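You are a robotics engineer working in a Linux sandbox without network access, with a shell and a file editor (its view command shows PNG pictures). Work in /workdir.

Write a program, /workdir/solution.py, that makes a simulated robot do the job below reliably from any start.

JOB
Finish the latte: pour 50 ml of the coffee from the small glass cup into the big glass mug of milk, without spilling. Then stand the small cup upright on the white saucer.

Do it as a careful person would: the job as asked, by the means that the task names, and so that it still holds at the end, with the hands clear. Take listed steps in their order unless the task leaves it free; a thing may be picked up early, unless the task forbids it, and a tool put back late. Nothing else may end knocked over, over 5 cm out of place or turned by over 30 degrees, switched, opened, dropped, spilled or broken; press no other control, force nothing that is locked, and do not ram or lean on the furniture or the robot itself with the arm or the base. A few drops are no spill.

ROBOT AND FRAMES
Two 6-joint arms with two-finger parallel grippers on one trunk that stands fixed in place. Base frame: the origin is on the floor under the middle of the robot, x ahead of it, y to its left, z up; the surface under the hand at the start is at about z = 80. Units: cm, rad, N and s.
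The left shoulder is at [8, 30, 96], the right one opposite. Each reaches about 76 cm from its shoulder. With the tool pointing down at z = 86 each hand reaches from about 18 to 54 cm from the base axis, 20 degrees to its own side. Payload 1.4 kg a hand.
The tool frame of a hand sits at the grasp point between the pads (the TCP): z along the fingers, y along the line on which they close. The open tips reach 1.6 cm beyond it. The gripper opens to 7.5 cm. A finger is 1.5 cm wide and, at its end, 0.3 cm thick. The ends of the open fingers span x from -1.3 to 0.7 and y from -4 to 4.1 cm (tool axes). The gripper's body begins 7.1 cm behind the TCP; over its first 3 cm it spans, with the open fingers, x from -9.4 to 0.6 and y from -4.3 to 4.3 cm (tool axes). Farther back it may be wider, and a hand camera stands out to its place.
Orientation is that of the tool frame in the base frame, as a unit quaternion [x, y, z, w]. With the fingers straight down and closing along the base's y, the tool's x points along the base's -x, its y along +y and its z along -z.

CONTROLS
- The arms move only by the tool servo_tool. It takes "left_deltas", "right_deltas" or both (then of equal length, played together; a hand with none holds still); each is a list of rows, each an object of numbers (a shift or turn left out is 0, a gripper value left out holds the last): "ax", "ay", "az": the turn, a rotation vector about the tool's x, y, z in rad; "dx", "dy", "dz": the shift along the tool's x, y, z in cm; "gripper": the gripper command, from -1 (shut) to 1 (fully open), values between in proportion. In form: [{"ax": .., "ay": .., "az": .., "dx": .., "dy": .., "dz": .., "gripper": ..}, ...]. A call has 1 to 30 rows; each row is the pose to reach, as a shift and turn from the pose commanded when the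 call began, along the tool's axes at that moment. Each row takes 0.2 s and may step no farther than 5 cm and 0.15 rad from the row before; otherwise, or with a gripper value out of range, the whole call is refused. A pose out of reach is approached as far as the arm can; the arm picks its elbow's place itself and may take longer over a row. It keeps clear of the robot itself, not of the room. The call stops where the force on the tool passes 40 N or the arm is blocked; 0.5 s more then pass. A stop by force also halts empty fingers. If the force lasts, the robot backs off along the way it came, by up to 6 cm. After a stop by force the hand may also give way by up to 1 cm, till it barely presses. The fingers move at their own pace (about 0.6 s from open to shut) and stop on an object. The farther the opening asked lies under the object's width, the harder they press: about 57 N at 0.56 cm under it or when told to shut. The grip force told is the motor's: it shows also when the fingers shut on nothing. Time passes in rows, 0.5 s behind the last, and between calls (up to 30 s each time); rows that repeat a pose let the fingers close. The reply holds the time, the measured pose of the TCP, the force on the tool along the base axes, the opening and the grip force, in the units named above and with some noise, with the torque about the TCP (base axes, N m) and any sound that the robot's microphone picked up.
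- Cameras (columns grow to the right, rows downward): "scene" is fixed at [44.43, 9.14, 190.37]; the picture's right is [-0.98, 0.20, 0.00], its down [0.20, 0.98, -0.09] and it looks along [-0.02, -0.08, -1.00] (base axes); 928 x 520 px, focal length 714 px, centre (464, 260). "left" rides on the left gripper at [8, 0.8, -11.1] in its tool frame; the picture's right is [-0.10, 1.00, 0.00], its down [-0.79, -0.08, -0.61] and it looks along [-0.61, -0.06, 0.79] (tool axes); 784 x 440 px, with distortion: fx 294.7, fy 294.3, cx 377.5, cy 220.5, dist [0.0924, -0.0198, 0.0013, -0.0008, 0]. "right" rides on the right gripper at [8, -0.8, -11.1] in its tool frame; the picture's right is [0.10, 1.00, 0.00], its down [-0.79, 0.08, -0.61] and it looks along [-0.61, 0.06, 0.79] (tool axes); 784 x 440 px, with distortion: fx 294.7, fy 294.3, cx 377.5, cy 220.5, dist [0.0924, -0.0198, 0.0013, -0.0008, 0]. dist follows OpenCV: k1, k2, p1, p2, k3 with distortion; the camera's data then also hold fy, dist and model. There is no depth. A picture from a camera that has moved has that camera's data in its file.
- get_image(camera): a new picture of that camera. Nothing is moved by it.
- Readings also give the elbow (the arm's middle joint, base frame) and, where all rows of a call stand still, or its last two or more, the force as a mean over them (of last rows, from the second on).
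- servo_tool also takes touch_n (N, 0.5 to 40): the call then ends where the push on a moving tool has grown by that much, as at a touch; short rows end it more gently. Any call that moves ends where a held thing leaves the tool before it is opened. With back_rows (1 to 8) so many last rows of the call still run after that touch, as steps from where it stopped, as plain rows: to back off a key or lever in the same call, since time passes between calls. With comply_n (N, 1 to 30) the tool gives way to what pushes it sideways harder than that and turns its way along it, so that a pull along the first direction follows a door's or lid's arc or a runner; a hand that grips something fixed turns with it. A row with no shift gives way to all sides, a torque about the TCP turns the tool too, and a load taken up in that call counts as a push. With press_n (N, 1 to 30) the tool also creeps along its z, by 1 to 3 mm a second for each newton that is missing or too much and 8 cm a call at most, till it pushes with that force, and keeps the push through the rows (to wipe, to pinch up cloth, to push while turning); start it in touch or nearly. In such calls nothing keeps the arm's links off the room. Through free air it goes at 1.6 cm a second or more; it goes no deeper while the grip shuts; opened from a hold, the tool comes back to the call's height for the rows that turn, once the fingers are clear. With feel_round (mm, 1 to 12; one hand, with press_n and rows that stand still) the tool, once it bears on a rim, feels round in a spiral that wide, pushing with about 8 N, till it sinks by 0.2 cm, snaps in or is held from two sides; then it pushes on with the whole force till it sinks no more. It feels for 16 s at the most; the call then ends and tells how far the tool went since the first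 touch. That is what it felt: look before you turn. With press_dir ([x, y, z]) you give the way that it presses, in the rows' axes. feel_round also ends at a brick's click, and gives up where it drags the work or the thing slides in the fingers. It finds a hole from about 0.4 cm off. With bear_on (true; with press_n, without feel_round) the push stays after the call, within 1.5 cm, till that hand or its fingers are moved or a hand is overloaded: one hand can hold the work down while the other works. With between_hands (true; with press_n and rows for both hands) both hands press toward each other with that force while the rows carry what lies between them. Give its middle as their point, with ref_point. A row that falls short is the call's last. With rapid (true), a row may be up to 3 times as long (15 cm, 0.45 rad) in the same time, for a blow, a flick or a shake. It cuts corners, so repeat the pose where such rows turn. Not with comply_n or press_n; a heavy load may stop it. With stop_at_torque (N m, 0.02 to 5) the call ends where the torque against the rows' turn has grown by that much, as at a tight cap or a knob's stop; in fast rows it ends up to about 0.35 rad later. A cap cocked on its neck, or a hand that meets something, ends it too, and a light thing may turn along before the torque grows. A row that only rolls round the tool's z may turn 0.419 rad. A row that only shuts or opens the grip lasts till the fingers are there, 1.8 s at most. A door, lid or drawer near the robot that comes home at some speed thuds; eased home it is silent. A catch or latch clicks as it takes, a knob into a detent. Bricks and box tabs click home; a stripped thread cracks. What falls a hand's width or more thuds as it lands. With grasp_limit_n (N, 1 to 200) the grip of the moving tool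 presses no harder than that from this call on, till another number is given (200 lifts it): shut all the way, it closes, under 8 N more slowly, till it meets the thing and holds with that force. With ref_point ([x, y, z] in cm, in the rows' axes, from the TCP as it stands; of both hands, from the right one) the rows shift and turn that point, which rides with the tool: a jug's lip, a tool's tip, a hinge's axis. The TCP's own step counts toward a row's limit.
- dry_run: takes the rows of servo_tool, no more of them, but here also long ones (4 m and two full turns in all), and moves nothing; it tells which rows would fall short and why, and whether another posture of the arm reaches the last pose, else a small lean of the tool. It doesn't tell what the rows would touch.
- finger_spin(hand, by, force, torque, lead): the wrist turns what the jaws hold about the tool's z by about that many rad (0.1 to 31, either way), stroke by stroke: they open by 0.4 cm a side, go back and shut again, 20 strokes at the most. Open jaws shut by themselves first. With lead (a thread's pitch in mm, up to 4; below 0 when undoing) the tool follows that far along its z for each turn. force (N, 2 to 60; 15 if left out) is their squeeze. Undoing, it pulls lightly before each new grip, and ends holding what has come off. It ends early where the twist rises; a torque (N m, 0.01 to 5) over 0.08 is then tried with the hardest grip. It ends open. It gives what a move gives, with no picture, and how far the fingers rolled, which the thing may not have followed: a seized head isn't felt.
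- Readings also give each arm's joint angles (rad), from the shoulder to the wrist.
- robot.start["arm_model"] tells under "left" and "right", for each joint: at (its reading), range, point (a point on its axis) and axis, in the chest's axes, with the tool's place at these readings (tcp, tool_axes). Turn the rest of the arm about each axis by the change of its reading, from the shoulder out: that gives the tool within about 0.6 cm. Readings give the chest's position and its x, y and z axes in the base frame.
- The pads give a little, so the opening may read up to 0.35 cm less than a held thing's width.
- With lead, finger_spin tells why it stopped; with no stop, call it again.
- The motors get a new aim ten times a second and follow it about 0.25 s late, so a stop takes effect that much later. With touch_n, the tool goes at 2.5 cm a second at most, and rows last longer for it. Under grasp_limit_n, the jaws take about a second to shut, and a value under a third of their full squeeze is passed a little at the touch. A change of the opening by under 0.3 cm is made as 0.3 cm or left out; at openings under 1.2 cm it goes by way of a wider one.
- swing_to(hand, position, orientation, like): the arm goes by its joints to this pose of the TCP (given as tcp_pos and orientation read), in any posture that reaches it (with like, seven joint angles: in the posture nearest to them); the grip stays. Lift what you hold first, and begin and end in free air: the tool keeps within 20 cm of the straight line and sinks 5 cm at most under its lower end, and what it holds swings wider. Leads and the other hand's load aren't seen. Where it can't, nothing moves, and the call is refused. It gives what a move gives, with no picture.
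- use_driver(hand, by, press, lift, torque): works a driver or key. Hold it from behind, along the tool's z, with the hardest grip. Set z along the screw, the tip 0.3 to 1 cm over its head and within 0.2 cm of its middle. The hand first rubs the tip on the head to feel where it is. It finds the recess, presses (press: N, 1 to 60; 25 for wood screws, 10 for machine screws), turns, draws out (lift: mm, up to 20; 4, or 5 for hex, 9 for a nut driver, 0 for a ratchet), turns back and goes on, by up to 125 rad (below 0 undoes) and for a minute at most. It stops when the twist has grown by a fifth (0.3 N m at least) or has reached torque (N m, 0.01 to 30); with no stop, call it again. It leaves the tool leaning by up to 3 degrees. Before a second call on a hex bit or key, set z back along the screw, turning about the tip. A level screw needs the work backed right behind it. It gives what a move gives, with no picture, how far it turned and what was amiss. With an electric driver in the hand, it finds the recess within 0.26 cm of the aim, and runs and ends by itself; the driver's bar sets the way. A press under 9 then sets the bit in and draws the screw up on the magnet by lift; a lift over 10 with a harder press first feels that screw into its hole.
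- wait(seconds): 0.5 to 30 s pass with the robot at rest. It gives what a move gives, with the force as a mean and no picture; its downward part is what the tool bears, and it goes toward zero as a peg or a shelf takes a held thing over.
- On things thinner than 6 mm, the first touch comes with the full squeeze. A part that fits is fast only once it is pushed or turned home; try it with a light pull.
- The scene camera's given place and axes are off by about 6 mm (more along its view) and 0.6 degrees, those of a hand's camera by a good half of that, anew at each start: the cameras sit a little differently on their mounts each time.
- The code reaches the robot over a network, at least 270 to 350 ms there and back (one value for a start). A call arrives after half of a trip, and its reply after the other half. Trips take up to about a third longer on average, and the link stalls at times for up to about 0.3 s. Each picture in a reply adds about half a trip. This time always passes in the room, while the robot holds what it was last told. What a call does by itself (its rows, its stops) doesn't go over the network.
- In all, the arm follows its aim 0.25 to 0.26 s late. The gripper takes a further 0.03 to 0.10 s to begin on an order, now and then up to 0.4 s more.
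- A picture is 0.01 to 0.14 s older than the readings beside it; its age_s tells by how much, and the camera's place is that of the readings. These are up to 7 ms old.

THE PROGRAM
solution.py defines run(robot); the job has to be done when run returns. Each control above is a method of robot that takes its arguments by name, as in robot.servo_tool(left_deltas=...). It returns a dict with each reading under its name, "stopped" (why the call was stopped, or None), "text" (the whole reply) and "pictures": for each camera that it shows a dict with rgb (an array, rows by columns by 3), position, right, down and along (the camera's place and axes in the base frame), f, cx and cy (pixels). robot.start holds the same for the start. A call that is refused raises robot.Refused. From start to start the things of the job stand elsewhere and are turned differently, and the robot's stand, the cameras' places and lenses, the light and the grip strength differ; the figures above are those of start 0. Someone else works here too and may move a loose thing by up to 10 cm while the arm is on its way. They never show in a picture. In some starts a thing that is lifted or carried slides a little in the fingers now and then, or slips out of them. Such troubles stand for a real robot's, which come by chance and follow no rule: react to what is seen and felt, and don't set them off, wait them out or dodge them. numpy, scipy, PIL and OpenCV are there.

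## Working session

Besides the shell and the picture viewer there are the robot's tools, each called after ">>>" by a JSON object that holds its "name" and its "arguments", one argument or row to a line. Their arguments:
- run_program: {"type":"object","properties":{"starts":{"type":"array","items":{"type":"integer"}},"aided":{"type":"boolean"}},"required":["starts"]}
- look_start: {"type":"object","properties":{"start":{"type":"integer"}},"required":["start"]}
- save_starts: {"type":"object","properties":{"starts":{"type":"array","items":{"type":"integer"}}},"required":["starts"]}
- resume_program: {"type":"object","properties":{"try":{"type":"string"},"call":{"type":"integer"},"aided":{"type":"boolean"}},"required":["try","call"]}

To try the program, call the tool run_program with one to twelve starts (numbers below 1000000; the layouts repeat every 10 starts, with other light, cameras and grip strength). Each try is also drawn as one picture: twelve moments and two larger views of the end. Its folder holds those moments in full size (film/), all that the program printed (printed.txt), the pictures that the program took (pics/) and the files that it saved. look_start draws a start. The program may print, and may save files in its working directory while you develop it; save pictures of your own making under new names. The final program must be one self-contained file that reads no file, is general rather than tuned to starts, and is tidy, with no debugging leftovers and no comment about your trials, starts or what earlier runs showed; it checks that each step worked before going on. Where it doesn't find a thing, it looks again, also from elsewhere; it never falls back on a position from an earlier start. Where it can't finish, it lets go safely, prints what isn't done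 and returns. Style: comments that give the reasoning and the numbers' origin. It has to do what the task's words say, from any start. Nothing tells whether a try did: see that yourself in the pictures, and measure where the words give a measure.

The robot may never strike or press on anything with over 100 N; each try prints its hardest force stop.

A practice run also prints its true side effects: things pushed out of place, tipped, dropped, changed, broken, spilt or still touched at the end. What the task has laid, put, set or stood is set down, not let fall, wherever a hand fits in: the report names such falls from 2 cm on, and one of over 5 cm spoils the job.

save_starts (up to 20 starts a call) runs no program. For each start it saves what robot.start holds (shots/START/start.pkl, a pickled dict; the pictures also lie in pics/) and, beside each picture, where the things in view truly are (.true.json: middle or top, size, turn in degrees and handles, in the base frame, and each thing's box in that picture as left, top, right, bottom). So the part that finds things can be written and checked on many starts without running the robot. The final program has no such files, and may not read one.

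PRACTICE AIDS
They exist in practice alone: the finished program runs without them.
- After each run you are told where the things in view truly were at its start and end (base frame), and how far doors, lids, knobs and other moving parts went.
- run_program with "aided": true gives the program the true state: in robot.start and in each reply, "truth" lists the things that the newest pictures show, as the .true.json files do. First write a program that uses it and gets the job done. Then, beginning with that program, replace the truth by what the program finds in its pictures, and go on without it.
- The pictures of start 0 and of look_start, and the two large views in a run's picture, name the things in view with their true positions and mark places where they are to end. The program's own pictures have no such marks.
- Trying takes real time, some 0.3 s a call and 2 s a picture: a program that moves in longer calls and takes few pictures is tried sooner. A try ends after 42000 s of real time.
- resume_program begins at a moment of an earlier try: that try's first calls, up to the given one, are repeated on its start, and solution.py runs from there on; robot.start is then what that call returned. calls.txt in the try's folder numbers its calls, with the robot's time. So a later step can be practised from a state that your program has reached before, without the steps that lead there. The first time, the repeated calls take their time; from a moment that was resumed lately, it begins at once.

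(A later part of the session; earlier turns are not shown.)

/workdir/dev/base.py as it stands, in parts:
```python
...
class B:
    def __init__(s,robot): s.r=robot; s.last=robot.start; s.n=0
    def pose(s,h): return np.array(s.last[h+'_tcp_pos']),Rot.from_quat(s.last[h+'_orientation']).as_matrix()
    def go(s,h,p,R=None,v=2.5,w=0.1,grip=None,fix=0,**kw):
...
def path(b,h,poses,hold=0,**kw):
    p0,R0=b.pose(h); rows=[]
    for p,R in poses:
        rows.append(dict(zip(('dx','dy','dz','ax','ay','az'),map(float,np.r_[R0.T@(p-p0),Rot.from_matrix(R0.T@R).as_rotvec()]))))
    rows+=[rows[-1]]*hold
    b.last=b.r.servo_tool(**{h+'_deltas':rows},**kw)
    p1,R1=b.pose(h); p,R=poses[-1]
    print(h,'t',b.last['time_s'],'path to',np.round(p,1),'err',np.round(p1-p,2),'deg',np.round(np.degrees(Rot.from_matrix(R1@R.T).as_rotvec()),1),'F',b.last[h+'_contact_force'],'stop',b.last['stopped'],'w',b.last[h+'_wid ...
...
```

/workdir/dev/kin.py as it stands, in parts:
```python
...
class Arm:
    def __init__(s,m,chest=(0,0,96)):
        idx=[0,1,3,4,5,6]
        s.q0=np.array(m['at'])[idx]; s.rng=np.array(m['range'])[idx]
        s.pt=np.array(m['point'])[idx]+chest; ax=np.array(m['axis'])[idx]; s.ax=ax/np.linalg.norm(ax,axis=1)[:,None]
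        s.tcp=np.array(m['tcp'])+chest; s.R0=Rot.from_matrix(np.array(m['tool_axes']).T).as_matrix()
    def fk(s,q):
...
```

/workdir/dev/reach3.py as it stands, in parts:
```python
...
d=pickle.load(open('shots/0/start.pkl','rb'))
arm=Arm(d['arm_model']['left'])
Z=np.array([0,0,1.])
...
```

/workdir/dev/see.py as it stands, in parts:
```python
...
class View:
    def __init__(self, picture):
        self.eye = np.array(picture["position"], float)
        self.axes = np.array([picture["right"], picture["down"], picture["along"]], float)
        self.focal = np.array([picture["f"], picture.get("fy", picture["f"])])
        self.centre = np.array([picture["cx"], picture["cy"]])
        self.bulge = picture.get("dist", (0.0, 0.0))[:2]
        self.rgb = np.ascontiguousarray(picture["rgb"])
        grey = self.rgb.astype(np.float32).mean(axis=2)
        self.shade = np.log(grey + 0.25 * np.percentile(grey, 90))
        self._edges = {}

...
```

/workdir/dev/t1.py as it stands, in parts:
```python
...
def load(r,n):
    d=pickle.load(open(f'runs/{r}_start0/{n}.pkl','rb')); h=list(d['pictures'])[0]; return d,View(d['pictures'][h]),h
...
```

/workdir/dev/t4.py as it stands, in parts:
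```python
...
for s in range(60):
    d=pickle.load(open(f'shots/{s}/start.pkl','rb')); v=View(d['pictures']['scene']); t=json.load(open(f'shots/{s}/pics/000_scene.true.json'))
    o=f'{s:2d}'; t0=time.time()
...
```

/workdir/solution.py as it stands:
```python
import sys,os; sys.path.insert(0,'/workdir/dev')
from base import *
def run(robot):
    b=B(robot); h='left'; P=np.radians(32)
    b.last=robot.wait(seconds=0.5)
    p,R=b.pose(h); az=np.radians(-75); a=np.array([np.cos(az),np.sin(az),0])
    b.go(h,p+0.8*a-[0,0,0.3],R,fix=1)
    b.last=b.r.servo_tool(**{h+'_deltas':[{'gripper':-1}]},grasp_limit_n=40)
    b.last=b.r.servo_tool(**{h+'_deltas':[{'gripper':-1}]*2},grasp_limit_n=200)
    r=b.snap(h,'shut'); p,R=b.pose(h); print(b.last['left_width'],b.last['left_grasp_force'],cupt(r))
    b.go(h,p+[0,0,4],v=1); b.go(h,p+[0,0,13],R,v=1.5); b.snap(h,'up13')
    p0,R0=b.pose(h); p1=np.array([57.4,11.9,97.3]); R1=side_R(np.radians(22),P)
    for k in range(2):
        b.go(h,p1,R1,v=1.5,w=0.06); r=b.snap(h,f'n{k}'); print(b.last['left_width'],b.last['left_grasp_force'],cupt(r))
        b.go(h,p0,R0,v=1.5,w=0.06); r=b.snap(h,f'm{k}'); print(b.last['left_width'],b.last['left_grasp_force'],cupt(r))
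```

```bash
cd /workdir
cat > core.py <<'E'
"""Pour 50 ml of coffee from the small glass cup into the mug of milk, then stand the cup on the saucer.

The overhead camera finds the three things to about a centimetre. The joints are soft and the
readings are off by some degrees, so each fine move is then aimed by the hand's own camera, which
sees hand and thing in one frame. The fingers take the cup from the side and from above, at a
slant that lets this camera look level through the glass: that makes the cup its own measuring
glass. The coffee goes in by stages, and what is left is read after each.

Lengths are in cm, volumes in ml and angles in rad.
"""
from dataclasses import dataclass

import cv2
import numpy as np
from scipy.spatial.transform import Rotation

WANTED = 50.0
UP = np.array([0.0, 0.0, 1.0])
COUNTER = 80.0

# The things, as (radius, height over their foot), traced from level pictures of them.
GLASS = np.array([(1.9, 0.1), (2.28, 0.27), (2.39, 0.7), (2.55, 2.3), (2.73, 4.9), (2.8, 7.3)])
BOWL = np.array([(1.7, 1.02), (1.93, 1.17), (2.06, 1.5), (2.2, 2.3), (2.39, 4.0), (2.45, 5.4), (2.52, 7.6)])
HANDLE = np.array([(3.7, 6.0), (4.2, 5.9), (4.7, 5.5), (5.05, 4.9), (5.1, 4.2), (4.6, 2.6), (3.4, 1.6)])
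CUP_RIM = (2.56, 7.5)
LIP = (2.75, 7.6)
MUG_RIM = (4.3, 10.3)
MUG_RADIUS, MUG_HANDLE_REACH = 4.55, 8.2
SAUCER_RIM = (7.45, 2.0)
SAUCER_WELL = 0.9

# The camera sits 8 cm beside and 11.1 cm behind the grasp point, so with the fingers
# atan(8 / 11.1) = 36 degrees below level it is as high as that point and looks level.
PITCH = np.radians(36)
# Low on the cup: it can slide 4 cm before the rim leaves the pads; the camera clears the counter by 2 cm.
GRIP_HEIGHT = 3.6
# The cup's axis lies a little beyond the grasp point, which keeps the fingers' edges back from the lip.
GRIP_DEPTH = 0.15
GRIP_FORCE = 60
HELD_WIDTH = (5.0, 5.8)
# The height of the grasp point at which the held cup passes 3 cm over the mug.
TRAVEL_HEIGHT = COUNTER + MUG_RIM[1] + GRIP_HEIGHT + 3.0


class Trouble(Exception):
    """A step did not work."""


class CupLost(Trouble):
    """The cup has left the fingers."""


# ---------------------------------------------------------------- geometry

def turn(vector):
    return Rotation.from_rotvec(vector).as_matrix()


def turn_between(first, second):
    return Rotation.from_matrix(second @ first.T).as_rotvec()


def level_way(heading):
    return np.array([np.cos(heading), np.sin(heading), 0.0])


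def heading_of(vector):
    return np.arctan2(vector[1], vector[0])


def wrap(angle):
    return (angle + np.pi) % (2 * np.pi) - np.pi


def apart(first, second):
    return np.linalg.norm((first - second)[..., :2], axis=-1)


def circle(radius, z, count):
    angles = np.arange(count) * 2 * np.pi / count
    return np.column_stack([radius * np.cos(angles), radius * np.sin(angles), np.full(count, z)])


def counter_grid(x_range, y_range, pitch):
    xy = np.mgrid[x_range[0]:x_range[1]:pitch, y_range[0]:y_range[1]:pitch].reshape(2, -1).T
    return np.column_stack([xy, np.full(len(xy), COUNTER)])


@dataclass
class Pose:
    """A place and three axes (as columns). A thing's pose has its foot as place and its z upward."""
    place: np.ndarray
    axes: np.ndarray

    def __matmul__(self, other):
        return Pose(self.at(other.place), self.axes @ other.axes)

    def at(self, points):
        return self.place + points @ self.axes.T

    def inverse(self):
        return Pose(-self.axes.T @ self.place, self.axes.T)

    def shifted(self, shift):
        return Pose(self.place + shift, self.axes)

    def toward(self, other, share):
        return Pose(self.place + share * (other.place - self.place),
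                    turn(share * turn_between(self.axes, other.axes)) @ self.axes)


def upright(place, heading=0.0):
    return Pose(np.array(place, float), turn(heading * UP))


def slanted(pitch):
    """Tool axes with the fingers ahead along x, pitched down, and closing along y."""
    return turn([0.0, pitch + np.pi / 2, 0.0])


# The tool as seen from the cup, whose x is taken along the hand's approach.
GRASP = Pose(np.array([-GRIP_DEPTH, 0.0, GRIP_HEIGHT]), slanted(PITCH))


# ---------------------------------------------------------------- the cup as a measuring glass

def bowl_radius(z):
    return np.interp(z, BOWL[:, 1], BOWL[:, 0])


def volume_under(level, slope=0.0):
    """What the cup holds under a plane that meets its axis at level and rises by slope."""
    z = np.linspace(BOWL[0, 1], BOWL[-1, 1], 661)
    radius = bowl_radius(z)
    chord = np.clip((z - level) / (max(slope, 1e-6) * radius), -1.0, 1.0)
    return np.trapezoid(radius ** 2 * (np.arccos(chord) - chord * np.sqrt(1 - chord ** 2)), z)


def tilt_that_keeps(volume):
    """The tilt at which the surface of that much coffee reaches the lip."""
    tilts = np.radians(np.arange(89.0, 0.0, -1.0))
    kept = [volume_under(BOWL[-1, 1] - BOWL[-1, 0] * np.tan(t), np.tan(t)) for t in tilts]
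    return np.interp(volume, kept, tilts)


# ---------------------------------------------------------------- pictures

class View:
    """One picture with its camera, and the edges in it."""

    def __init__(self, picture):
        self.eye = np.array(picture["position"], float)
        self.axes = np.array([picture["right"], picture["down"], picture["along"]], float)
        self.focal = np.array([picture["f"], picture.get("fy", picture["f"])])
        self.centre = np.array([picture["cx"], picture["cy"]])
        # The lenses' tangential terms move a point by a fraction of a pixel and are left out.
        self.bulge = picture.get("dist", (0.0, 0.0))[:2]
        self.rgb = np.array(picture["rgb"], np.float32)
        grey = self.rgb.mean(axis=2)
        # A logarithm makes contrasts independent of the exposure; the floor keeps dark grain small.
        self.shade = np.log(grey + 0.25 * np.percentile(grey, 90))
        self._edges = {}

    def project(self, points):
        local = (points - self.eye) @ self.axes.T
        flat = local[..., :2] / np.maximum(local[..., 2:], 1.0)
        r2 = np.minimum(flat[..., :1] ** 2 + flat[..., 1:] ** 2, 3.0)
        return self.centre + self.focal * flat * (1 + self.bulge[0] * r2 + self.bulge[1] * r2 ** 2)

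    @staticmethod
    def sample(image, pixels):
        rows = pixels.reshape(-1, pixels.shape[-2], 2).astype(np.float32)
        # OpenCV maps at most 32767 rows at a time.
        parts = [cv2.remap(image, rows[k:k + 30000], None, cv2.INTER_LINEAR) for k in range(0, len(rows), 30000)]
        return np.concatenate(parts).reshape(pixels.shape[:-1] + image.shape[2:])

    def shade_at(self, points):
        return self.sample(self.shade, self.project(points))

    def slopes(self, blur):
        smooth = cv2.GaussianBlur(self.shade, (0, 0), blur)
        return cv2.Sobel(smooth, -1, 1, 0) / 8, cv2.Sobel(smooth, -1, 0, 1) / 8

    def edges(self, blur):
        """Per pixel the slope of the shade, and the direction of lines as a doubled angle."""
        if blur not in self._edges:
            fx, fy = self.slopes(0.9)
            size = np.hypot(fx, fy) + 1e-6
            # Saturated, so that the faint lines of glass count as much as the clutter behind it.
            weight = np.tanh(size / 0.04) / size ** 2
            lines = [cv2.GaussianBlur(m * weight, (0, 0), blur + 0.3) for m in (fx * fx - fy * fy, 2 * fx * fy)]
            self._edges[blur] = np.dstack([g * blur / 0.08 for g in self.slopes(blur)] + lines)
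        return self._edges[blur]

    def match(self, points, tangents, blur):
        """How well a curve's points lie on a step from dark to bright, and on any line (-1 to 1).

        A step counts as positive where the picture is darker to the right of the curve's direction.
        """
        pixels = self.project(points)
        way = self.project(points + 0.05 * tangents) - pixels
        way /= np.linalg.norm(way, axis=-1, keepdims=True) + 1e-9
        nx, ny = way[..., 1], -way[..., 0]
        gx, gy, cos2, sin2 = np.moveaxis(self.sample(self.edges(blur), pixels), -1, 0)
        step = (gx * nx + gy * ny) / np.sqrt(1 + gx ** 2 + gy ** 2)
        return step, cos2 * (nx * nx - ny * ny) + sin2 * 2 * nx * ny


class Overhead(View):
    """The scene camera's picture. It has no depth, but each rim's height and radius are known."""

    # The part of the counter that the hands reach, in steps of about two pixels.
    PLACES = counter_grid((22, 78), (-48, 48), 0.3)

    def __init__(self, picture):
        super().__init__(picture)
        middle = counter_grid((32, 65), (-25, 25), 1.0)[:, None]
        self.counter_shade = np.median(self.shade_at(middle))
        self.counter_tint = np.median(self.tint_at(middle))

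    def tint_at(self, points):
        colour = self.sample(self.rgb, self.project(points)) + 5.0
        return np.log(colour.max(axis=-1) / colour.min(axis=-1))

    def clutter(self, points):
        """The share of these points that is not bare counter: darker than its shadows, or more coloured."""
        dark = self.shade_at(points) < self.counter_shade - 0.3
        return np.mean(dark | (self.tint_at(points) > self.counter_tint + 0.2), axis=-1)

    def ring(self, places, radius, z, blur=0.8):
        ring = circle(radius, z, 36)
        return [m.mean(axis=1) for m in self.match(places[:, None] + ring, np.cross(UP, ring), blur)]

    def brightness(self, places, radius, z):
        return self.shade_at(places[:, None] + circle(radius, z, 16)) - self.counter_shade

    def cup_score(self, places):
        # The rim is a dark ring with bright counter around it, unlike the round parts of machines.
        around = np.percentile(self.brightness(places, 4.2, 5.0), 30, axis=1)
        return self.ring(places, *CUP_RIM)[1] + np.clip(around + 0.2, -0.5, 0.0)

    def mug_score(self, places):
        # A ring around foam that is nowhere darker than the counter.
        foam = self.brightness(places, 2.3, 8.5).min(axis=1)
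        return self.ring(places, *MUG_RIM)[1] + np.clip(foam + 0.1, -0.5, 0.0)

    def saucer_score(self, places):
        # A disc that is brighter than its shadow and than the counter.
        white = np.median(self.brightness(places, 5.5, 1.5), axis=1)
        return self.ring(places, *SAUCER_RIM, blur=1.0)[0] + np.clip(white, -0.5, 0.0)

    def find(self, thing, foot=COUNTER, clear_of=None):
        """The foot of the cup, mug or saucer, or None. Whole rims score 0.7 to 0.9, clutter under 0.55."""
        places = self.PLACES + (foot - COUNTER) * UP
        if clear_of is not None:
            places = places[apart(places, clear_of) > SAUCER_RIM[0]]
        scores = {"cup": self.cup_score, "mug": self.mug_score, "saucer": self.saucer_score}[thing](places)
        return places[scores.argmax()] if scores.max() > 0.55 else None

    def handle_heading(self, cup):
        """Clear glass shows only as a narrow rough streak on the smooth counter."""
        rough = np.abs(cv2.Laplacian(cv2.GaussianBlur(self.shade, (0, 0), 0.6), -1))
        rough = cv2.GaussianBlur(rough, (0, 0), 1.0) + 1e-3
        outward = circle(1.0, 0.0, 120)[:, None]
        arc = cup + outward * HANDLE[:5, :1] + UP * HANDLE[:5, 1:]
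        on, left, right = (self.sample(rough, self.project(arc + side * np.cross(UP, outward)))
                           for side in (0.0, 1.1, -1.1))
        return heading_of(outward[np.log(on / np.maximum(left, right)).mean(axis=1).argmax(), 0])


@dataclass
class Outline:
    """Points of a thing's outline in its own frame, and their weights as steps and as lines."""
    points: np.ndarray
    tangents: np.ndarray
    steps: np.ndarray
    lines: np.ndarray

    @classmethod
    def of(cls, points, tangents, step=0.0, line=0.0):
        share = np.full(len(points), 1.0 / max(len(points), 1))
        return cls(points, tangents, step * share, line * share)

    def __add__(self, other):
        return Outline(*(np.concatenate(pair) for pair in zip(vars(self).values(), vars(other).values())))


def silhouette(view, pose, profile, count):
    """Points and tangents along the sides and the foot of a round convex body, clockwise in the picture."""
    cloud = np.vstack([circle(radius, z, 72) for radius, z in profile])
    pixels = view.project(pose.at(cloud)).astype(np.float32)
    order = cv2.convexHull(pixels, returnPoints=False)[:, 0]
    order = np.append(order, order[0])
    run = np.append(0, np.cumsum(np.linalg.norm(np.diff(pixels[order], axis=0), axis=1)))
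    at = np.arange(count) * run[-1] / count
    before, points, after = (np.column_stack([np.interp((at + step) % run[-1], run, c) for c in cloud[order].T])
                             for step in (-2.0, 0.0, 2.0))
    keep = points[:, 2] < profile[-1, 1] - 0.05
    return points[keep], (after - before)[keep]


def cup_outline(view, pose):
    # Only the foot of the coffee is used, since that is the same at any level.
    rim = circle(*CUP_RIM, 40)
    return (Outline.of(*silhouette(view, pose, BOWL[:4], 56), step=0.36)
            + Outline.of(*silhouette(view, pose, GLASS, 72), line=0.36)
            + Outline.of(rim, np.cross(UP, rim), line=0.28))


def rim_outline(size, held_cup):
    """The outline of a rim, without the part that the held cup hides."""
    def outline(view, pose):
        rim = circle(*size, 72)
        cup = view.project(held_cup.at(np.vstack([circle(r + 0.2, z, 24) for r, z in GLASS])))
        cover = cv2.convexHull(cup.astype(np.float32))
        rim = rim[[cv2.pointPolygonTest(cover, tuple(p), False) < 0 for p in view.project(pose.at(rim))]]
        return Outline.of(rim, np.cross(UP, rim), line=1.0)
    return outline


def fit_pose(view, outline_of, guess, spread, lean):
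    """The pose near guess (within about spread and lean) whose outline lies best on the picture's edges.

    Each round draws poses around the best ones of the last, on ever sharper edges. Returns pose and score.
    """
    random = np.random.default_rng(0)
    scale = np.array([spread] * 3 + [lean] * 2)
    mean, cover = np.zeros(5), np.eye(5)

    def moved(change):
        return guess.place + change[..., :3], turn(change[..., 3:] @ guess.axes[:, :2].T) @ guess.axes

    for number, blur in enumerate([4.0] * 3 + [2.5] * 3 + [1.5] * 3 + [1.0] * 5):
        outline = outline_of(view, Pose(*moved(mean * scale)))
        tries = random.multivariate_normal(mean, cover, 3000 if number < 2 else 500)
        places, axes = moved(tries * scale)
        axes = axes.transpose(0, 2, 1)
        step, line = view.match(places[:, None] + outline.points @ axes, outline.tangents @ axes, blur)
        scores = step @ outline.steps + line @ outline.lines
        # A slight pull toward the guess settles what the picture leaves open.
        best = np.argsort(0.003 * (tries ** 2).sum(axis=1) - scores)[:40]
        mean, cover = tries[best[:15]].mean(axis=0), 1.5 * np.cov(tries[best].T) + 0.075 * cover
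    return Pose(*moved(mean * scale)), scores[best[0]]


def read_coffee(view, cup, up):
    """The ml in the cup, from the near edge of the coffee's surface, or None. up is roughly the true vertical."""
    levels = np.arange(1.2, 7.0, 0.02)
    angles = heading_of(cup.inverse().at(view.eye)) + np.radians(np.linspace(-55, 55, 41))
    around = np.column_stack([np.cos(angles), np.sin(angles)])
    downhill = (cup.axes.T @ up)[:2]
    rise = view.project(cup.at(np.array([[0.0, 0.0, 3.0], [0.0, 0.0, 4.0]])))
    rise = (rise[1] - rise[0]) / np.linalg.norm(rise[1] - rise[0])
    gx, gy = view.slopes(1.0)
    brighter_above = np.tanh((gx * rise[0] + gy * rise[1]) / 0.04).astype(np.float32)
    scores = np.zeros_like(levels)
    for change in np.mgrid[-0.09:0.091:0.015, -0.09:0.091:0.015].reshape(2, -1).T:
        z = levels[:, None] - bowl_radius(levels)[:, None] * (around @ (downhill + change))
        edge = np.dstack([bowl_radius(z)[..., None] * around, z])
        found = view.sample(brighter_above, view.project(cup.at(edge))).mean(axis=1)
        scores = np.maximum(scores, found - 6.0 * change @ change)
    # Coffee is opaque, so other edges can only show above it: the lowest clear one is the surface.
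    clear = np.flatnonzero(scores > max(0.25, 0.6 * scores.max()))
    if not len(clear):
        return None
    return volume_under(levels[clear[0] + scores[clear[0]:clear[0] + 10].argmax()])


# ---------------------------------------------------------------- the arms

class Arm:
    """One arm: its kinematics for planning, and its moves."""

    JOINTS = [0, 1, 3, 4, 5, 6]     # the model's third joint is fixed

    def __init__(self, robot, name):
        self.robot, self.name = robot, name
        self.side = 1.0 if name == "left" else -1.0
        self.reading = robot.start
        self.holding = False
        model = robot.start["arm_model"][name]
        chest = Pose(np.array(robot.start["chest position"]), np.array(robot.start["chest axes"]).T)
        self.rest, self.limits, points, axes = (np.array(model[key], float)[self.JOINTS]
                                                for key in ("at", "range", "point", "axis"))
        self.points = chest.at(points)
        self.joint_axes = axes @ chest.axes.T / np.linalg.norm(axes, axis=1, keepdims=True)
        self.tool = chest @ Pose(np.array(model["tcp"]), Rotation.from_matrix(np.array(model["tool_axes"]).T).as_matrix())
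        self.span = np.linalg.norm(np.diff(self.points[1:4], axis=0), axis=1).sum()
        self.base = self.points[0]

    def forward(self, angles):
        link, points, axes = upright([0, 0, 0]), [], []
        for point, axis, spin in zip(self.points, self.joint_axes, turn(self.joint_axes * (angles - self.rest)[:, None])):
            points.append(link.at(point))
            axes.append(link.axes @ axis)
            link = link @ Pose(point - spin @ point, spin)
        return link @ self.tool, np.array(points), np.array(axes)

    def slack(self, poses):
        """The least room that the joints have along these poses, in rad; below 0 where one is out of reach."""
        angles, least = self.rest, np.inf
        for goal in poses:
            for _ in range(30):
                tool, points, axes = self.forward(angles)
                # A turn is weighed with the 20 cm from the wrist to the fingertips.
                miss = np.append(goal.place - tool.place, 20 * turn_between(tool.axes, goal.axes))
                if np.linalg.norm(miss) < 0.1:
                    break
                slopes = np.vstack([np.cross(axes, tool.place - points).T, 20 * axes.T])
                step = np.linalg.solve(slopes.T @ slopes + np.eye(6), slopes.T @ miss)
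                angles = np.clip(angles + step / max(1.0, np.abs(step).max() / 0.5), *self.limits.T)
            else:
                return -np.linalg.norm(miss) / 20
            # Reach to spare counts at 10 cm for a rad.
            spare = (self.span - np.linalg.norm(points[3] - points[1])) / 10
            least = min(least, spare, (angles - self.limits[:, 0]).min(), (self.limits[:, 1] - angles).min())
        return least

    def radial(self, place):
        """The heading from the arm's base to a place: the approach that needs no bend of the wrist."""
        return heading_of(place - self.base)

    @property
    def pose(self):
        return Pose(np.array(self.reading[self.name + "_tcp_pos"]),
                    Rotation.from_quat(self.reading[self.name + "_orientation"]).as_matrix())

    @property
    def width(self):
        return self.reading[self.name + "_width"]

    def look(self):
        return View(self.robot.get_image(camera=self.name)["pictures"][self.name])

    def send(self, rows, **options):
        self.reading = self.robot.servo_tool(**{self.name + "_deltas": rows}, **options)
        if self.holding and self.width < HELD_WIDTH[0] - 0.5:
            self.holding = False
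            raise CupLost("the cup has slipped out of the fingers")
        return self.reading["stopped"]

    def follow(self, poses, **options):
        """Go through the poses, one a row. Rows count from the measured pose, so the arm's sag drops out."""
        back = self.pose.inverse()
        steps = [back @ pose for pose in poses]
        rows = [dict(zip(("dx", "dy", "dz", "ax", "ay", "az"),
                         np.append(step.place, Rotation.from_matrix(step.axes).as_rotvec()).tolist())) for step in steps]
        stopped = self.send(rows, **options)
        if stopped and "touch_n" not in options:
            raise Trouble(f"the {self.name} arm was stopped: {stopped}")
        return stopped

    def move(self, goal, speed=12.0, within=None):
        """Go straight, easing in and out so that the coffee stays calm; then trim the miss down to within."""
        for _ in range(4):
            start = self.pose
            # 25 cm of way take as long as a rad of turn; a row lasts 0.2 s, and the easing peaks at 1.5 times the mean.
            way = max(np.linalg.norm(goal.place - start.place), 25 * np.linalg.norm(turn_between(start.axes, goal.axes)))
            count = int(np.clip(np.ceil(1.5 * way / (0.2 * speed)), 2, 30))
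            shares = np.arange(1, count + 1) / count
            self.follow([start.toward(goal, s * s * (3 - 2 * s)) for s in shares])
            if within is None or np.linalg.norm(goal.place - self.pose.place) < within:
                break

    def rise(self, height=TRAVEL_HEIGHT, speed=12.0):
        if self.pose.place[2] < height - 1.0:
            self.move(self.pose.shifted((height - self.pose.place[2]) * UP), speed, within=1.0)

    def park(self, outward=0.0):
        """Beside the shoulder, where the arm hides nothing from the overhead camera."""
        self.rise()
        goal = Pose(np.array([32.0 - outward, self.side * (39.0 + outward), TRAVEL_HEIGHT + 1.0]),
                    turn(self.side * 0.2 * UP) @ slanted(np.radians(70)))
        if apart(goal.place, self.pose.place) > 2.0:
            self.move(goal, speed=16.0)

    def grip(self):
        # Gently first, so that a cup that stands off centre is eased over and not struck.
        self.send([{"gripper": -1.0}], grasp_limit_n=12)
        self.send([{"gripper": -1.0}] * 2, grasp_limit_n=GRIP_FORCE)
        self.holding = HELD_WIDTH[0] < self.width < HELD_WIDTH[1]
        return self.holding

    def release(self):
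        self.holding = False
        self.send([{"gripper": 1.0}])


# ---------------------------------------------------------------- plans

class Pour:
    """A way to tilt the held cup over the mug.

    The fingers are triangular plates that cover the cup's sides up past its rim, so a sideways
    stream would hit one, and tilting straight ahead takes the wrist out of reach. The cup is
    therefore tilted diagonally, by skew from the approach, which passes in front of the plate.
    """

    # The corners of the lower parts of the shut hand, in tool axes: fingertips, body and camera.
    HAND = np.array([(x, side * y, z) for side in (1, -1) for x, y, z in (
        (-1.3, 3.1, 1.6), (0.7, 3.1, 1.6), (-3.5, 3.4, -0.8), (-6.0, 3.8, -3.5), (0.7, 4.0, -3.0),
        (-9.4, 4.5, -7.1), (0.6, 5.5, -7.1), (-4.5, 5.5, -7.1), (-9.4, 5.5, -10.0), (9.3, 2.0, -11.1))])
    # Over the mug's rim: the soft joints lag by up to 1 cm.
    CLEARANCE = 1.2

    def __init__(self, mug, heading, skew, handle, in_hand):
        self.mug, self.heading, self.skew, self.in_hand = mug, heading, skew, in_hand
        self.lip = LIP[0] * level_way(skew) + LIP[1] * UP
        wall = [circle(np.interp(z, GLASS[:, 1], GLASS[:, 0]), z, 24) for z in np.arange(0.1, 7.7, 0.5)]
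        bow = (HANDLE[:, :1] + 0.35) * level_way(handle) + HANDLE[:, 1:] * UP
        self.body = np.vstack(wall + [bow, in_hand.inverse().at(self.HAND)]) - self.lip

    def tool(self, tilt, first_tilt, extra=0.0):
        """The tool's pose at a tilt: the lip over the mug's middle from first_tilt on, as low as clears the rim.

        A brisk stream flies 2 cm ahead of the lip, and its tail clings to the wall and drips 2 cm behind it.
        """
        way = level_way(self.heading + self.skew)
        axes = turn(tilt * np.cross(UP, way)) @ turn(self.heading * UP)
        short = 4.0 * max(0.0, 1.0 - tilt / first_tilt) * way
        body = self.body @ axes.T - short
        # Beyond the rim the keep-out falls off at 45 degrees, down to the top of the mug's handle and past it.
        beyond = np.linalg.norm(body[:, :2], axis=1) - MUG_RADIUS - 0.5
        relief = np.clip(beyond, 0.0, 1.0) + np.maximum(beyond - (MUG_HANDLE_REACH - MUG_RADIUS), 0.0)
        height = MUG_RIM[1] + self.CLEARANCE + extra - (body[:, 2] + relief).min()
        return Pose(self.mug - short + height * UP - axes @ self.lip, axes) @ self.in_hand.inverse()


def plan_pour(arm, mug, handle, in_hand):
    """The best Pour and its worth, or None. handle is the heading of the cup's handle from the approach."""
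    best = None
    for skew in np.radians([45, -45, 53, -53, 60, -60]):
        # The handle must not hang under the lip, and a smaller skew passes the finger with more room.
        penalty = 0.4 * max(0.0, np.radians(75) - abs(wrap(handle - skew))) + 0.8 * (abs(skew) - np.radians(45))
        if abs(wrap(handle - skew)) < np.radians(40) or (best and best[1] > 0.3 - penalty):
            continue
        # The arm reaches farthest when the coffee runs across the line from its shoulder.
        for bend in np.sign(skew) * np.radians([30, 15, 45]):
            pour = Pour(mug, arm.radial(mug) + bend, skew, handle, in_hand)
            slack = arm.slack([pour.tool(t, np.radians(40)) for t in np.radians([0, 20, 35, 55, 85])])
            worth = min(slack, 0.3) - penalty
            if slack > 0.03 and (best is None or worth > best[1]):
                best = pour, worth
    return best


def handle_room(handle):
    """By how much the handle, at this heading from the approach, clears the fingers.

    Its bow stands 5.4 cm off the axis: pointing at the hand it has to fit between the shut fingers,
    and pointing away it has to stay beyond their front edges.
    """
    off = abs(wrap(handle))
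    return max(np.radians(45) - off, off - np.radians(158))


def stance_worth(arm, scene, place, heading, mug, saucer):
    """How good it is for the hand to be at the cup at this place from this heading; None where it can't."""
    way = level_way(heading)
    # Discs (distance back, radius) that cover fingers, body and camera, on their way in from 7 cm back.
    back, radius = np.array([(-0.5, 4.6), (3.0, 5.5), (7.0, 6.8), (11.0, 6.8), (15.0, 6.5), (21.0, 3.5)]).T
    discs = place - back[:, None] * way
    from_mug = (apart(discs, mug) - radius).min()
    # Only the camera, 14 to 18 cm back, is low enough to meet the saucer.
    from_saucer = np.inf if saucer is None else apart(place - np.array([[14.0], [18.0]]) * way, saucer).min()
    if from_mug < MUG_RADIUS + 1.5 or from_saucer < SAUCER_RIM[0] + 2.5:
        return None
    grasp = upright(place, heading) @ GRASP
    above = (TRAVEL_HEIGHT - grasp.place[2]) * UP
    slack = arm.slack([grasp.shifted(above - 8 * way), grasp.shifted(-8 * way), grasp, grasp.shifted(above)])
    if slack < 0.12:
        return None
    swept = (discs[2:, None] + circle(1.0, 0.0, 12) * radius[2:, None, None]).reshape(-1, 3)
    swept = swept[swept[:, 0] > 32.0]       # nearer to the robot the counter may have ended
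    clutter = scene.clutter(swept[None])[0] if len(swept) else 0.0
    return (min(slack, 0.35) - 0.1 * abs(wrap(heading - arm.radial(place))) - clutter
            - 0.15 * max(0.0, MUG_HANDLE_REACH + 1.0 - from_mug))


def plan_grasps(arm, scene, cup, handle, mug, saucer):
    """(worth, heading) of each approach by which this arm can take the cup, the best first."""
    plans = []
    for heading in arm.radial(cup) + np.radians(np.arange(-80, 81, 5)):
        room = handle_room(handle - heading)
        worth = stance_worth(arm, scene, cup, heading, mug, saucer) if room > 0 else None
        if worth is not None:
            plans.append((worth + min(room, 0.25), heading))
    return sorted(plans, reverse=True)


# ---------------------------------------------------------------- the job

class Job:
    def __init__(self, robot):
        self.robot = robot
        self.arms = [Arm(robot, "left"), Arm(robot, "right")]
        self.scene = None
        self.cup = self.mug = self.saucer = None    # their feet, as the overhead camera sees them
        self.handle = None          # heading of the standing cup's handle
        self.holder = None          # the arm that has the cup
        self.in_hand = None         # the cup's pose in that arm's tool frame
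        self.held_handle = None     # heading of the handle from that arm's approach
        self.full = self.left = None    # ml in the cup at first and now
        self.placed = False

    @property
    def poured(self):
        return 0.0 if self.full is None else self.full - self.left

    # ---- finding

    def overhead(self):
        self.scene = Overhead(self.robot.get_image(camera="scene")["pictures"]["scene"])
        return self.scene

    def find_cup(self):
        cup = self.scene.find("cup")
        if cup is not None and self.saucer is not None and apart(cup, self.saucer) < SAUCER_RIM[0]:
            cup = self.scene.find("cup", COUNTER + SAUCER_WELL)
        return cup

    def survey(self):
        """Find mug and saucer, and the cup unless it is held; the arms draw farther aside for each new look."""
        for outward in (0.0, 4.0, 8.0):
            for arm in self.arms:
                if not arm.holding:
                    arm.park(outward)
                elif outward:
                    self.carry_aside(outward)
            scene = self.overhead()
            self.saucer = scene.find("saucer")
            self.mug = scene.find("mug", clear_of=self.saucer)
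            self.cup = None if self.holder else self.find_cup()
            needed = {"saucer": self.saucer, "mug": self.mug} | ({} if self.holder else {"cup": self.cup})
            missing = [name for name, place in needed.items() if place is None]
            if not missing:
                self.handle = None if self.holder else scene.handle_heading(self.cup)
                return
        raise Trouble("can't see the " + " or the ".join(missing))

    # ---- holding

    def cup_pose(self):
        return self.holder.pose @ self.in_hand

    def carry(self, cup, speed=8.0, within=None):
        self.holder.move(cup @ self.in_hand.inverse(), speed, within)

    def carry_aside(self, outward):
        arm = self.holder
        arm.rise(speed=8.0)
        place = np.array([38.0 - outward, arm.side * (24.0 + 2 * outward), TRAVEL_HEIGHT - GRIP_HEIGHT])
        self.carry(upright(place, arm.radial(place)))

    def see_held_cup(self):
        """Look how the cup sits in the fingers now, as it may have slid. Returns the view."""
        view, guess = self.holder.look(), self.cup_pose()
        cup, score = fit_pose(view, cup_outline, guess, 0.25, 0.03)
        if score < 0.45:
            wide = fit_pose(view, cup_outline, guess.shifted(-1.5 * UP), 1.2, 0.1)
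            cup, score = max((cup, score), wide, key=lambda fit: fit[1])
        if score < 0.3:
            raise Trouble("can't make out the cup in the hand")
        self.in_hand = self.holder.pose.inverse() @ cup
        return view

    def has_slid(self):
        """Whether the grasp point has left its place on the cup by enough to be worth a new grasp."""
        return np.linalg.norm(self.in_hand.inverse().place - GRASP.place) > 1.0

    # ---- picking up

    def choose_grasp(self, to_pour):
        """Arm and approach. To pour, the arm has to reach the mug too; else one nearer the saucer is better."""
        options = []
        on_saucer = apart(self.cup, self.saucer) < SAUCER_RIM[0]
        for arm in self.arms:
            plans = plan_grasps(arm, self.scene, self.cup, self.handle, self.mug, None if on_saucer else self.saucer)
            if not plans:
                continue
            if not to_pour:
                options.append((plans[0][0] + (10 if self.plan_stance(arm, self.saucer) else 0), arm, plans[0][1]))
                continue
            options.append((plans[0][0], arm, plans[0][1]))
            if plan_pour(arm, self.mug, np.pi, GRASP.inverse()):
                for worth, heading in plans[:8]:
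                    pour = plan_pour(arm, self.mug, wrap(self.handle - heading), GRASP.inverse())
                    if pour:
                        options.append((10 + worth + pour[1], arm, heading))
        if not options:
            raise Trouble("no hand can get at the cup")
        return max(options, key=lambda option: option[0])[1:]

    def approach(self, arm, heading):
        """Bring the open fingers around the cup, looking at each stop. Returns False if it isn't where it was."""
        way = level_way(heading)
        cup = upright(self.cup, heading)
        start = (cup @ GRASP).shifted(-8.0 * way)
        arm.move(start.shifted((TRAVEL_HEIGHT - start.place[2]) * UP))
        seen = self.overhead().find("cup", self.cup[2])
        if seen is not None and apart(seen, self.cup) > 1.5:
            return False
        # The first stop is high enough for any error of the overhead camera; at the second the
        # fingertips are just short of the glass; the last ones trim the grasp.
        spread = 1.3
        for back, up in ((8.0, 2.5), (5.2, 0.3), (0.0, 0.0), (0.0, 0.0), (0.0, 0.0)):
            arm.move((cup @ GRASP).shifted(up * UP - back * way), speed=8.0, within=0.3)
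            view = arm.look()
            seen, score = fit_pose(view, cup_outline, cup, spread, 0.05)
            if score < 0.42:
                self.back_off(arm, 8.0 - back)
                return False
            # A standing cup is upright, so its lean is the error of the readings; half is taken over at each look.
            cup, spread = Pose(seen.place, cup.toward(seen, 0.5).axes), 0.6
            miss = np.linalg.norm((cup @ GRASP).place - arm.pose.place)
            if miss < 0.3:
                break
        self.in_hand = arm.pose.inverse() @ seen
        if miss > 0.6:
            self.back_off(arm)
        return miss <= 0.6

    @staticmethod
    def back_off(arm, distance=8.0):
        """Draw the open fingers level away from the cup, then rise."""
        way = level_way(heading_of(arm.pose.axes[:, 2]))
        arm.move(arm.pose.shifted(0.1 * distance * UP - distance * way), speed=8.0)
        arm.rise()

    def pick_up(self, to_pour):
        for _ in range(5):
            self.survey()
            arm, heading = self.choose_grasp(to_pour)
            if not self.approach(arm, heading):
                continue
            if not arm.grip():
                arm.release()
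                self.back_off(arm)
                continue
            self.holder, self.held_handle = arm, wrap(self.handle - heading)
            view = self.see_held_cup()
            if self.full is None:
                # The cup still stands on the counter, so the surface is square to its axis.
                self.full = self.left = self.measure(view, self.cup_pose().axes[:, 2])
            # Friction and the new load eat the first 2 cm of the lift.
            arm.move(arm.pose.shifted(4.0 * UP), speed=5.0)
            arm.rise(speed=8.0)
            self.see_held_cup()
            return
        raise Trouble("couldn't take hold of the cup")

    # ---- pouring

    def measure(self, view, up):
        """The ml in the held cup; where the picture is unclear, from another one."""
        for _ in range(3):
            volume = read_coffee(view, self.cup_pose(), up)
            if volume is not None:
                return volume
            view = self.see_held_cup()
        raise Trouble("can't read the level of the coffee")

    def tilt(self, pour, start, end, first_tilt, rate, extra=(0.0, 0.0)):
        """Tilt from start to end at rate (rad/s), while the extra height goes from its first value to its second."""
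        count = int(np.clip(np.ceil(abs(end - start) / (0.2 * rate)), 3, 30))
        # What the hand is off the path by fades out over the first rows.
        off = self.holder.pose.place - pour.tool(start, first_tilt, extra[0]).place
        poses = []
        for row in range(1, count + 1):
            faded = min(1.0, row / 3)
            pose = pour.tool(start + (end - start) * row / count, first_tilt, extra[0] + (extra[1] - extra[0]) * faded)
            poses.append(pose.shifted((1 - faded) * off))
        self.holder.follow(poses)

    def aim(self, pour, look_tilt, first_tilt):
        """With the cup tilted short of pouring, find the mug's rim in the hand's picture and line up over it."""
        spread = 1.5
        for _ in range(4):
            view = self.see_held_cup()
            if self.has_slid():
                return False
            mug, score = fit_pose(view, rim_outline(MUG_RIM, self.cup_pose()),
                                  upright(pour.mug + MUG_RIM[1] * UP) @ upright(-MUG_RIM[1] * UP), spread, 0.03)
            if score < 0.4:
                return False
            found = mug.at(MUG_RIM[1] * UP) - MUG_RIM[1] * UP
            pour.mug, spread = found, 0.7
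            goal = pour.tool(look_tilt, first_tilt, 1.0)
            if np.linalg.norm(goal.place - self.holder.pose.place) < 1.0:
                return True
            self.holder.move(goal, speed=6.0)
        return False

    def pour_stages(self, pour):
        """Pour until the cup has lost the wanted amount. Returns False if the mug or the grasp has to be seen to first."""
        arm = self.holder
        arm.move(pour.tool(0.0, 1.0, 2.0), speed=8.0, within=1.0)
        # How much more tilt the readings show than the coffee feels; unknown until a stage has been measured.
        offset = None
        for _ in range(6):
            missing = WANTED - self.poured
            if missing < 2.5 or self.left < 1.5:
                return True
            # The readings may be off by 6 degrees, about 10 ml, and what is poured can't be taken back.
            keep = self.left - missing + (min(11.0, missing) if offset is None else 0.7)
            first_tilt = tilt_that_keeps(self.left) - 0.1
            look_tilt = min(np.radians(30), first_tilt - 0.12)
            last_tilt = tilt_that_keeps(max(keep, 0.0)) + (offset or 0.0)
            self.tilt(pour, 0.0, look_tilt, first_tilt, 0.25, (2.0, 2.0))
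            aimed = self.aim(pour, look_tilt, first_tilt)
            if aimed:
                # Briskly, since a trickle runs down the outer wall.
                self.tilt(pour, look_tilt, last_tilt, first_tilt, 0.3, (1.0, 0.0))
            reached = np.arccos((arm.pose @ pour.in_hand).axes[2, 2])
            # On the way back the hand lags below its path, so that runs higher.
            self.tilt(pour, reached, 0.0, first_tilt, 0.3, (0.0 if aimed else 2.0, 2.0))
            if not aimed:
                return False
            arm.move(pour.tool(0.0, 1.0, 2.0), speed=6.0)
            before, self.left = self.left, self.measure(self.see_held_cup(), UP)
            # If nothing ran, the offset is at least this and a little more.
            offset = reached - tilt_that_keeps(self.left) + (0.04 if before - self.left < 1.5 else 0.0)
            print(f"poured {self.poured:.1f} of {WANTED:.0f} ml; {self.left:.1f} ml left in the cup")
        raise Trouble("the coffee doesn't run as it should")

    def pour(self):
        for _ in range(6):
            if self.holder is None:
                self.pick_up(to_pour=True)
            self.survey()
            plan = None if self.has_slid() else plan_pour(self.holder, self.mug, self.held_handle, self.in_hand)
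            if plan is None:
                self.put_aside(to_pour=True)
            elif self.pour_stages(plan[0]):
                return
        raise Trouble("couldn't line the cup up over the mug")

    # ---- setting down

    def plan_stance(self, arm, place):
        """The best heading for this arm to stand the cup on the saucer at place, as (worth, heading), or None."""
        plans = []
        for heading in arm.radial(place) + np.radians(np.arange(-45, 46, 15)):
            worth = stance_worth(arm, self.scene, place + SAUCER_WELL * UP, heading, self.mug, None)
            if worth is not None:
                plans.append((worth, heading))
        return max(plans, default=None)

    def set_down(self, goal):
        """Lower the cup from just over goal until it stands, let go and draw back."""
        arm = self.holder
        for _ in range(4):
            start = arm.pose
            touched = arm.follow([start.shifted(-0.3 * k * UP) for k in range(1, 11)], touch_n=5)
            # The joints' friction can pass for a touch, so the height has to fit as well.
            sunk = start.place[2] - arm.pose.place[2]
            if self.cup_pose().place[2] < goal[2] + 0.8 and (touched or sunk < 1.8) or sunk < 0.2:
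                break
        else:
            raise Trouble("found nothing to stand the cup on")
        self.holder = None
        arm.release()
        self.back_off(arm)

    def lower_over(self, place, heading, height):
        self.carry(upright(place + height * UP, heading), within=0.4)
        self.see_held_cup()

    def put_aside(self, to_pour):
        """Stand the cup on a free spot that both arms reach, turned so that the next grasp has room."""
        arm = self.holder
        spots = counter_grid((36, 52), (-16, 17), 2.0)
        # Room for the cup's handle (5.4 cm) and for the errors; the best spot is the middle of both arms' reach.
        spots = spots[(apart(spots, self.mug) > MUG_HANDLE_REACH + 8.0) & (apart(spots, self.saucer) > SAUCER_RIM[0] + 7.0)]
        crowded = self.scene.clutter(spots[:, None] + np.vstack([circle(r, 0.0, 12) for r in (2.0, 5.0)]))
        taker = min(self.arms, key=lambda a: apart(a.base, self.mug if to_pour else self.saucer))
        for spot in spots[np.argsort(apart(spots, np.array([41.0, 0.0, 0.0])) + 30 * crowded)][:12]:
            plans = []
            for heading in arm.radial(spot) + np.radians(np.arange(-60, 61, 15)):
                worth = stance_worth(arm, self.scene, spot, heading, self.mug, self.saucer)
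                after = [] if worth is None else plan_grasps(taker, self.scene, spot, heading + self.held_handle,
                                                             self.mug, self.saucer)
                if after:
                    plans.append((worth + after[0][0], heading))
            if plans:
                break
        else:
            raise Trouble("no free spot on the counter for the cup")
        heading = max(plans)[1]
        self.lower_over(spot, heading, TRAVEL_HEIGHT - GRIP_HEIGHT - COUNTER)
        self.lower_over(spot, heading, 4.0)
        self.lower_over(spot, heading, 1.5)
        self.set_down(spot)

    def put_on_saucer(self, heading):
        """Returns False if the saucer isn't where it was."""
        way = level_way(heading)
        well = self.saucer + SAUCER_WELL * UP
        self.lower_over(well - 7.0 * way, heading, TRAVEL_HEIGHT - GRIP_HEIGHT - well[2])
        # From behind and above, the held cup hides little of the saucer's rim.
        for back, height, spread in ((7.0, 6.0, 1.3), (3.0, 4.0, 0.5)):
            self.carry(upright(well - back * way + height * UP, heading), within=0.5)
            view = self.see_held_cup()
            saucer, score = fit_pose(view, rim_outline(SAUCER_RIM, self.cup_pose()),
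                                     upright(well - SAUCER_WELL * UP), spread, 0.04)
            if score < 0.4:
                self.holder.rise(speed=8.0)
                return False
            well = saucer.at(SAUCER_WELL * UP)
        self.carry(upright(well + 1.5 * UP, heading), speed=6.0, within=0.25)
        self.set_down(well)
        return True

    def serve(self):
        for _ in range(7):
            if self.holder is None:
                self.survey()
                # The saucer's flat well is 3 cm in radius and the cup's foot 2 cm.
                if apart(self.cup, self.saucer) < 1.5:
                    self.placed = True
                    return
                self.pick_up(to_pour=False)
            self.survey()
            plan = self.plan_stance(self.holder, self.saucer)
            if plan is None:
                self.put_aside(to_pour=False)
            else:
                self.put_on_saucer(plan[1])
        raise Trouble("couldn't stand the cup in the middle of the saucer")


def run(robot):
    job = Job(robot)
    try:
        job.pour()
        job.serve()
    except Trouble as trouble:
        print("trouble:", trouble)
    print(f"poured {job.poured:.1f} ml; placed {job.placed}")
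E
cat > dev/tail.py <<'E'


# ======== debug hooks (dev only) ========
import pickle as _pk, sys as _sys
_LOG=open('log.txt','w'); _DATA=[]; _S={'t':0,'truth':[],'n':0}
def _log(*a): print(f"{_S['t']:6.1f}",*a,file=_LOG,flush=True)
def _cup():
    return [(o['centre'],o['yaw'],o['tilt']) for o in _S['truth'] if o['name']=='small glass cup']
def _r(x,n=2): return np.round(np.asarray(x,float),n).tolist()
class _R:
    def __init__(s,r): s._r=r; s.start=r.start; s.Refused=r.Refused
    def servo_tool(s,**k):
        r=s._r.servo_tool(**k); _S['t']=r['time_s']; _S['n']+=1; h='left' if 'left_deltas' in k else 'right'
        f=_sys._getframe(1); names=[]
        while f and len(names)<5: names.append(f.f_code.co_name); f=f.f_back
        _log('#',_S['n'],h,len(k[h+'_deltas']),'<'.join(n for n in names if n not in('send','follow')),r[h+'_tcp_pos'],'w',r[h+'_width'],r[h+'_grasp_force'],'F',r[h+'_contact_force'],r['stopped'] or '')
        return r
    def get_image(s,**k):
        r=s._r.get_image(**k); _S['n']+=1; _S['truth']=r.get('truth',[]); _S['pic']=r['pictures'][k['camera']]; _S['picn']=_S['n']
        _DATA.append(('pic',_S['n'],k['camera'],_S['pic'],_S['truth'])); return r
    def __getattr__(s,k):
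        _S['n']+=1; return getattr(s._r,k)
_fit=fit_pose
def fit_pose(view,o,guess,spread,lean):
    p,s=_fit(view,o,guess,spread,lean); who=_sys._getframe(1).f_code.co_name
    _log('FIT',_S['picn'],who,'score',round(s,2),'at',_r(p.place),'d',_r(p.place-guess.place),'lean',_r(np.degrees(turn_between(guess.axes,p.axes)),1),_cup())
    _DATA.append(('fit',_S['picn'],who,(guess.place,guess.axes),(p.place,p.axes),s,spread,lean)); return p,s
_rc=read_coffee
def read_coffee(view,cup,up,*a):
    v=_rc(view,cup,up,*a); _log('LEVEL',_S['picn'],v); _DATA.append(('level',_S['picn'],(cup.place,cup.axes),up,v)); return v
def _wrap(cls,name,fmt):
    f=getattr(cls,name)
    def g(s,*a,**k):
        r=f(s,*a,**k); _log(name.upper(),fmt(s,a,r)); return r
    setattr(cls,name,g)
_wrap(Job,'survey',lambda s,a,r:[None if x is None else _r(x,1) for x in (s.cup,s.mug,s.saucer,None if s.handle is None else np.degrees(s.handle))])
_wrap(Job,'choose_grasp',lambda s,a,r:(r[0].name,round(np.degrees(r[1])),'handle rel',round(np.degrees(wrap(s.handle-r[1])))))
_wrap(Job,'see_held_cup',lambda s,a,r:('tcp in cup',_r(s.in_hand.inverse().place),'rot',_r(np.degrees(turn_between(GRASP.axes,s.in_hand.inverse().axes)),1)))
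def _tl(s,a,r):
    p=a[0]; c=s.holder.pose@p.in_hand; o=f'heading {np.degrees(p.heading):.0f} skew {np.degrees(p.skew):.0f} {np.degrees(a[1]):.1f}->{np.degrees(a[2]):.1f} reached {np.degrees(np.arccos(min(1,c.axes[2,2]))):.1f} lip-mug {_r(c.at(p.lip)-p.mug-10.4*UP)}'
    if _PEEK and a[2]>a[1]+0.1 and a[2]>0.6: s.holder.look(); o+=f' true {_cup()}'
    return o
_wrap(Job,'tilt',_tl)
_PEEK=False
_run=run
def run(robot):
    try: _run(_R(robot))
    finally: _pk.dump(_DATA,open('data.pkl','wb'))
E
cat > build.sh <<'E'
#!/bin/sh
cd /workdir; if [ "$1" = dbg ]; then cat core.py dev/tail.py > solution.py; else cp core.py solution.py; fi; python3 -c "import ast;ast.parse(open('/workdir/solution.py').read())"
E
chmod +x build.sh; ./build.sh dbg
cat > dev/t5.py <<'E'
import sys,pickle,time; sys.path.insert(0,'/workdir')
from core import *
class R: pass
for s in range(10):
    r=R(); r.start=pickle.load(open(f'shots/{s}/start.pkl','rb')); j=Job(r); t=time.time()
    sc=j.scene=Overhead(r.start['pictures']['scene']); j.saucer=sc.find('saucer'); j.mug=sc.find('mug',clear_of=j.saucer); j.cup=j.find_cup(); j.handle=sc.handle_heading(j.cup); t1=time.time()
    arm,h=j.choose_grasp(True); rel=wrap(j.handle-h); t2=time.time()
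    p,w=plan_pour(arm,j.mug,rel,GRASP.inverse())
    print(s,arm.name,'az %.0f (radial %.0f) handle rel %.0f | pour az %.0f skew %.0f worth %.2f'%(*np.degrees([h,arm.radial(j.cup),rel,p.heading,p.skew]),w),'lip h',[round((p.tool(t,.7)@p.in_hand).at(p.lip)[2]-90.4,1).item() for t in np.radians([0,30,45,60,75,85])],'saucer',[j.plan_stance(a,j.saucer) is not None for a in j.arms],'%.1f %.1f'%(t1-t,t2-t1))
a=j.arms[0]; print([a.slack([Pose(np.array([32-o,39+o,98.]),turn(.2*UP)@slanted(np.radians(70)))]) for o in (0,4,8)],[a.slack([upright([38-o,24+2*o,93.3],a.radial(np.array([38-o,24+2*o,0])))@GRASP]) for o in (4,8)])
print(volume_under(5.3),volume_under(7.6),[round(np.degrees(tilt_that_keeps(v)),1) for v in (90,69,48,30,19,10,5)])
E
python3 dev/t5.py
```

```text
0 left az -80 (radial -35) handle rel -28 | pour az 18 skew 45 worth 0.29 lip h [8.6, 7.0, 5.6, 3.8, 2.9, 2.2] saucer [False, True] 2.2 0.3
1 left az -46 (radial -46) handle rel -179 | pour az 27 skew 45 worth 0.30 lip h [8.6, 7.0, 5.6, 3.8, 2.9, 2.2] saucer [False, True] 2.0 0.4
2 left az -4 (radial -34) handle rel -173 | pour az 17 skew 45 worth 0.30 lip h [8.6, 7.0, 5.6, 3.8, 2.9, 2.2] saucer [False, True] 2.7 0.6
3 left az 37 (radial -28) handle rel -163 | pour az 19 skew 45 worth 0.30 lip h [8.6, 7.0, 5.6, 3.8, 2.9, 2.2] saucer [True, True] 2.3 0.2
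4 left az -19 (radial -34) handle rel -23 | pour az 15 skew 45 worth 0.25 lip h [8.6, 7.0, 5.6, 3.8, 2.9, 2.2] saucer [False, True] 2.5 0.4
5 left az -96 (radial -36) handle rel 162 | pour az 32 skew 45 worth 0.30 lip h [8.6, 7.0, 5.6, 3.8, 2.9, 2.2] saucer [False, True] 2.5 0.5
6 left az -69 (radial -29) handle rel -177 | pour az 21 skew 45 worth 0.30 lip h [8.6, 7.0, 5.6, 3.8, 2.9, 2.2] saucer [False, True] 2.3 0.4
7 left az -95 (radial -40) handle rel -25 | pour az 2 skew 53 worth 0.19 lip h [8.6, 7.0, 5.6, 4.0, 3.0, 2.3] saucer [False, True] 2.1 1.3Traceback (most recent call last):
  File "/workdir/dev/t5.py", line 7, in <module>
    arm,h=j.choose_grasp(True); rel=wrap(j.handle-h); t2=time.time()
          ~~~~~~~~~~~~~~^^^^^^
  File "/workdir/core.py", line 691, in choose_grasp
    raise Trouble("no hand can get at the cup")
core.Trouble: no hand can get at the cup
```

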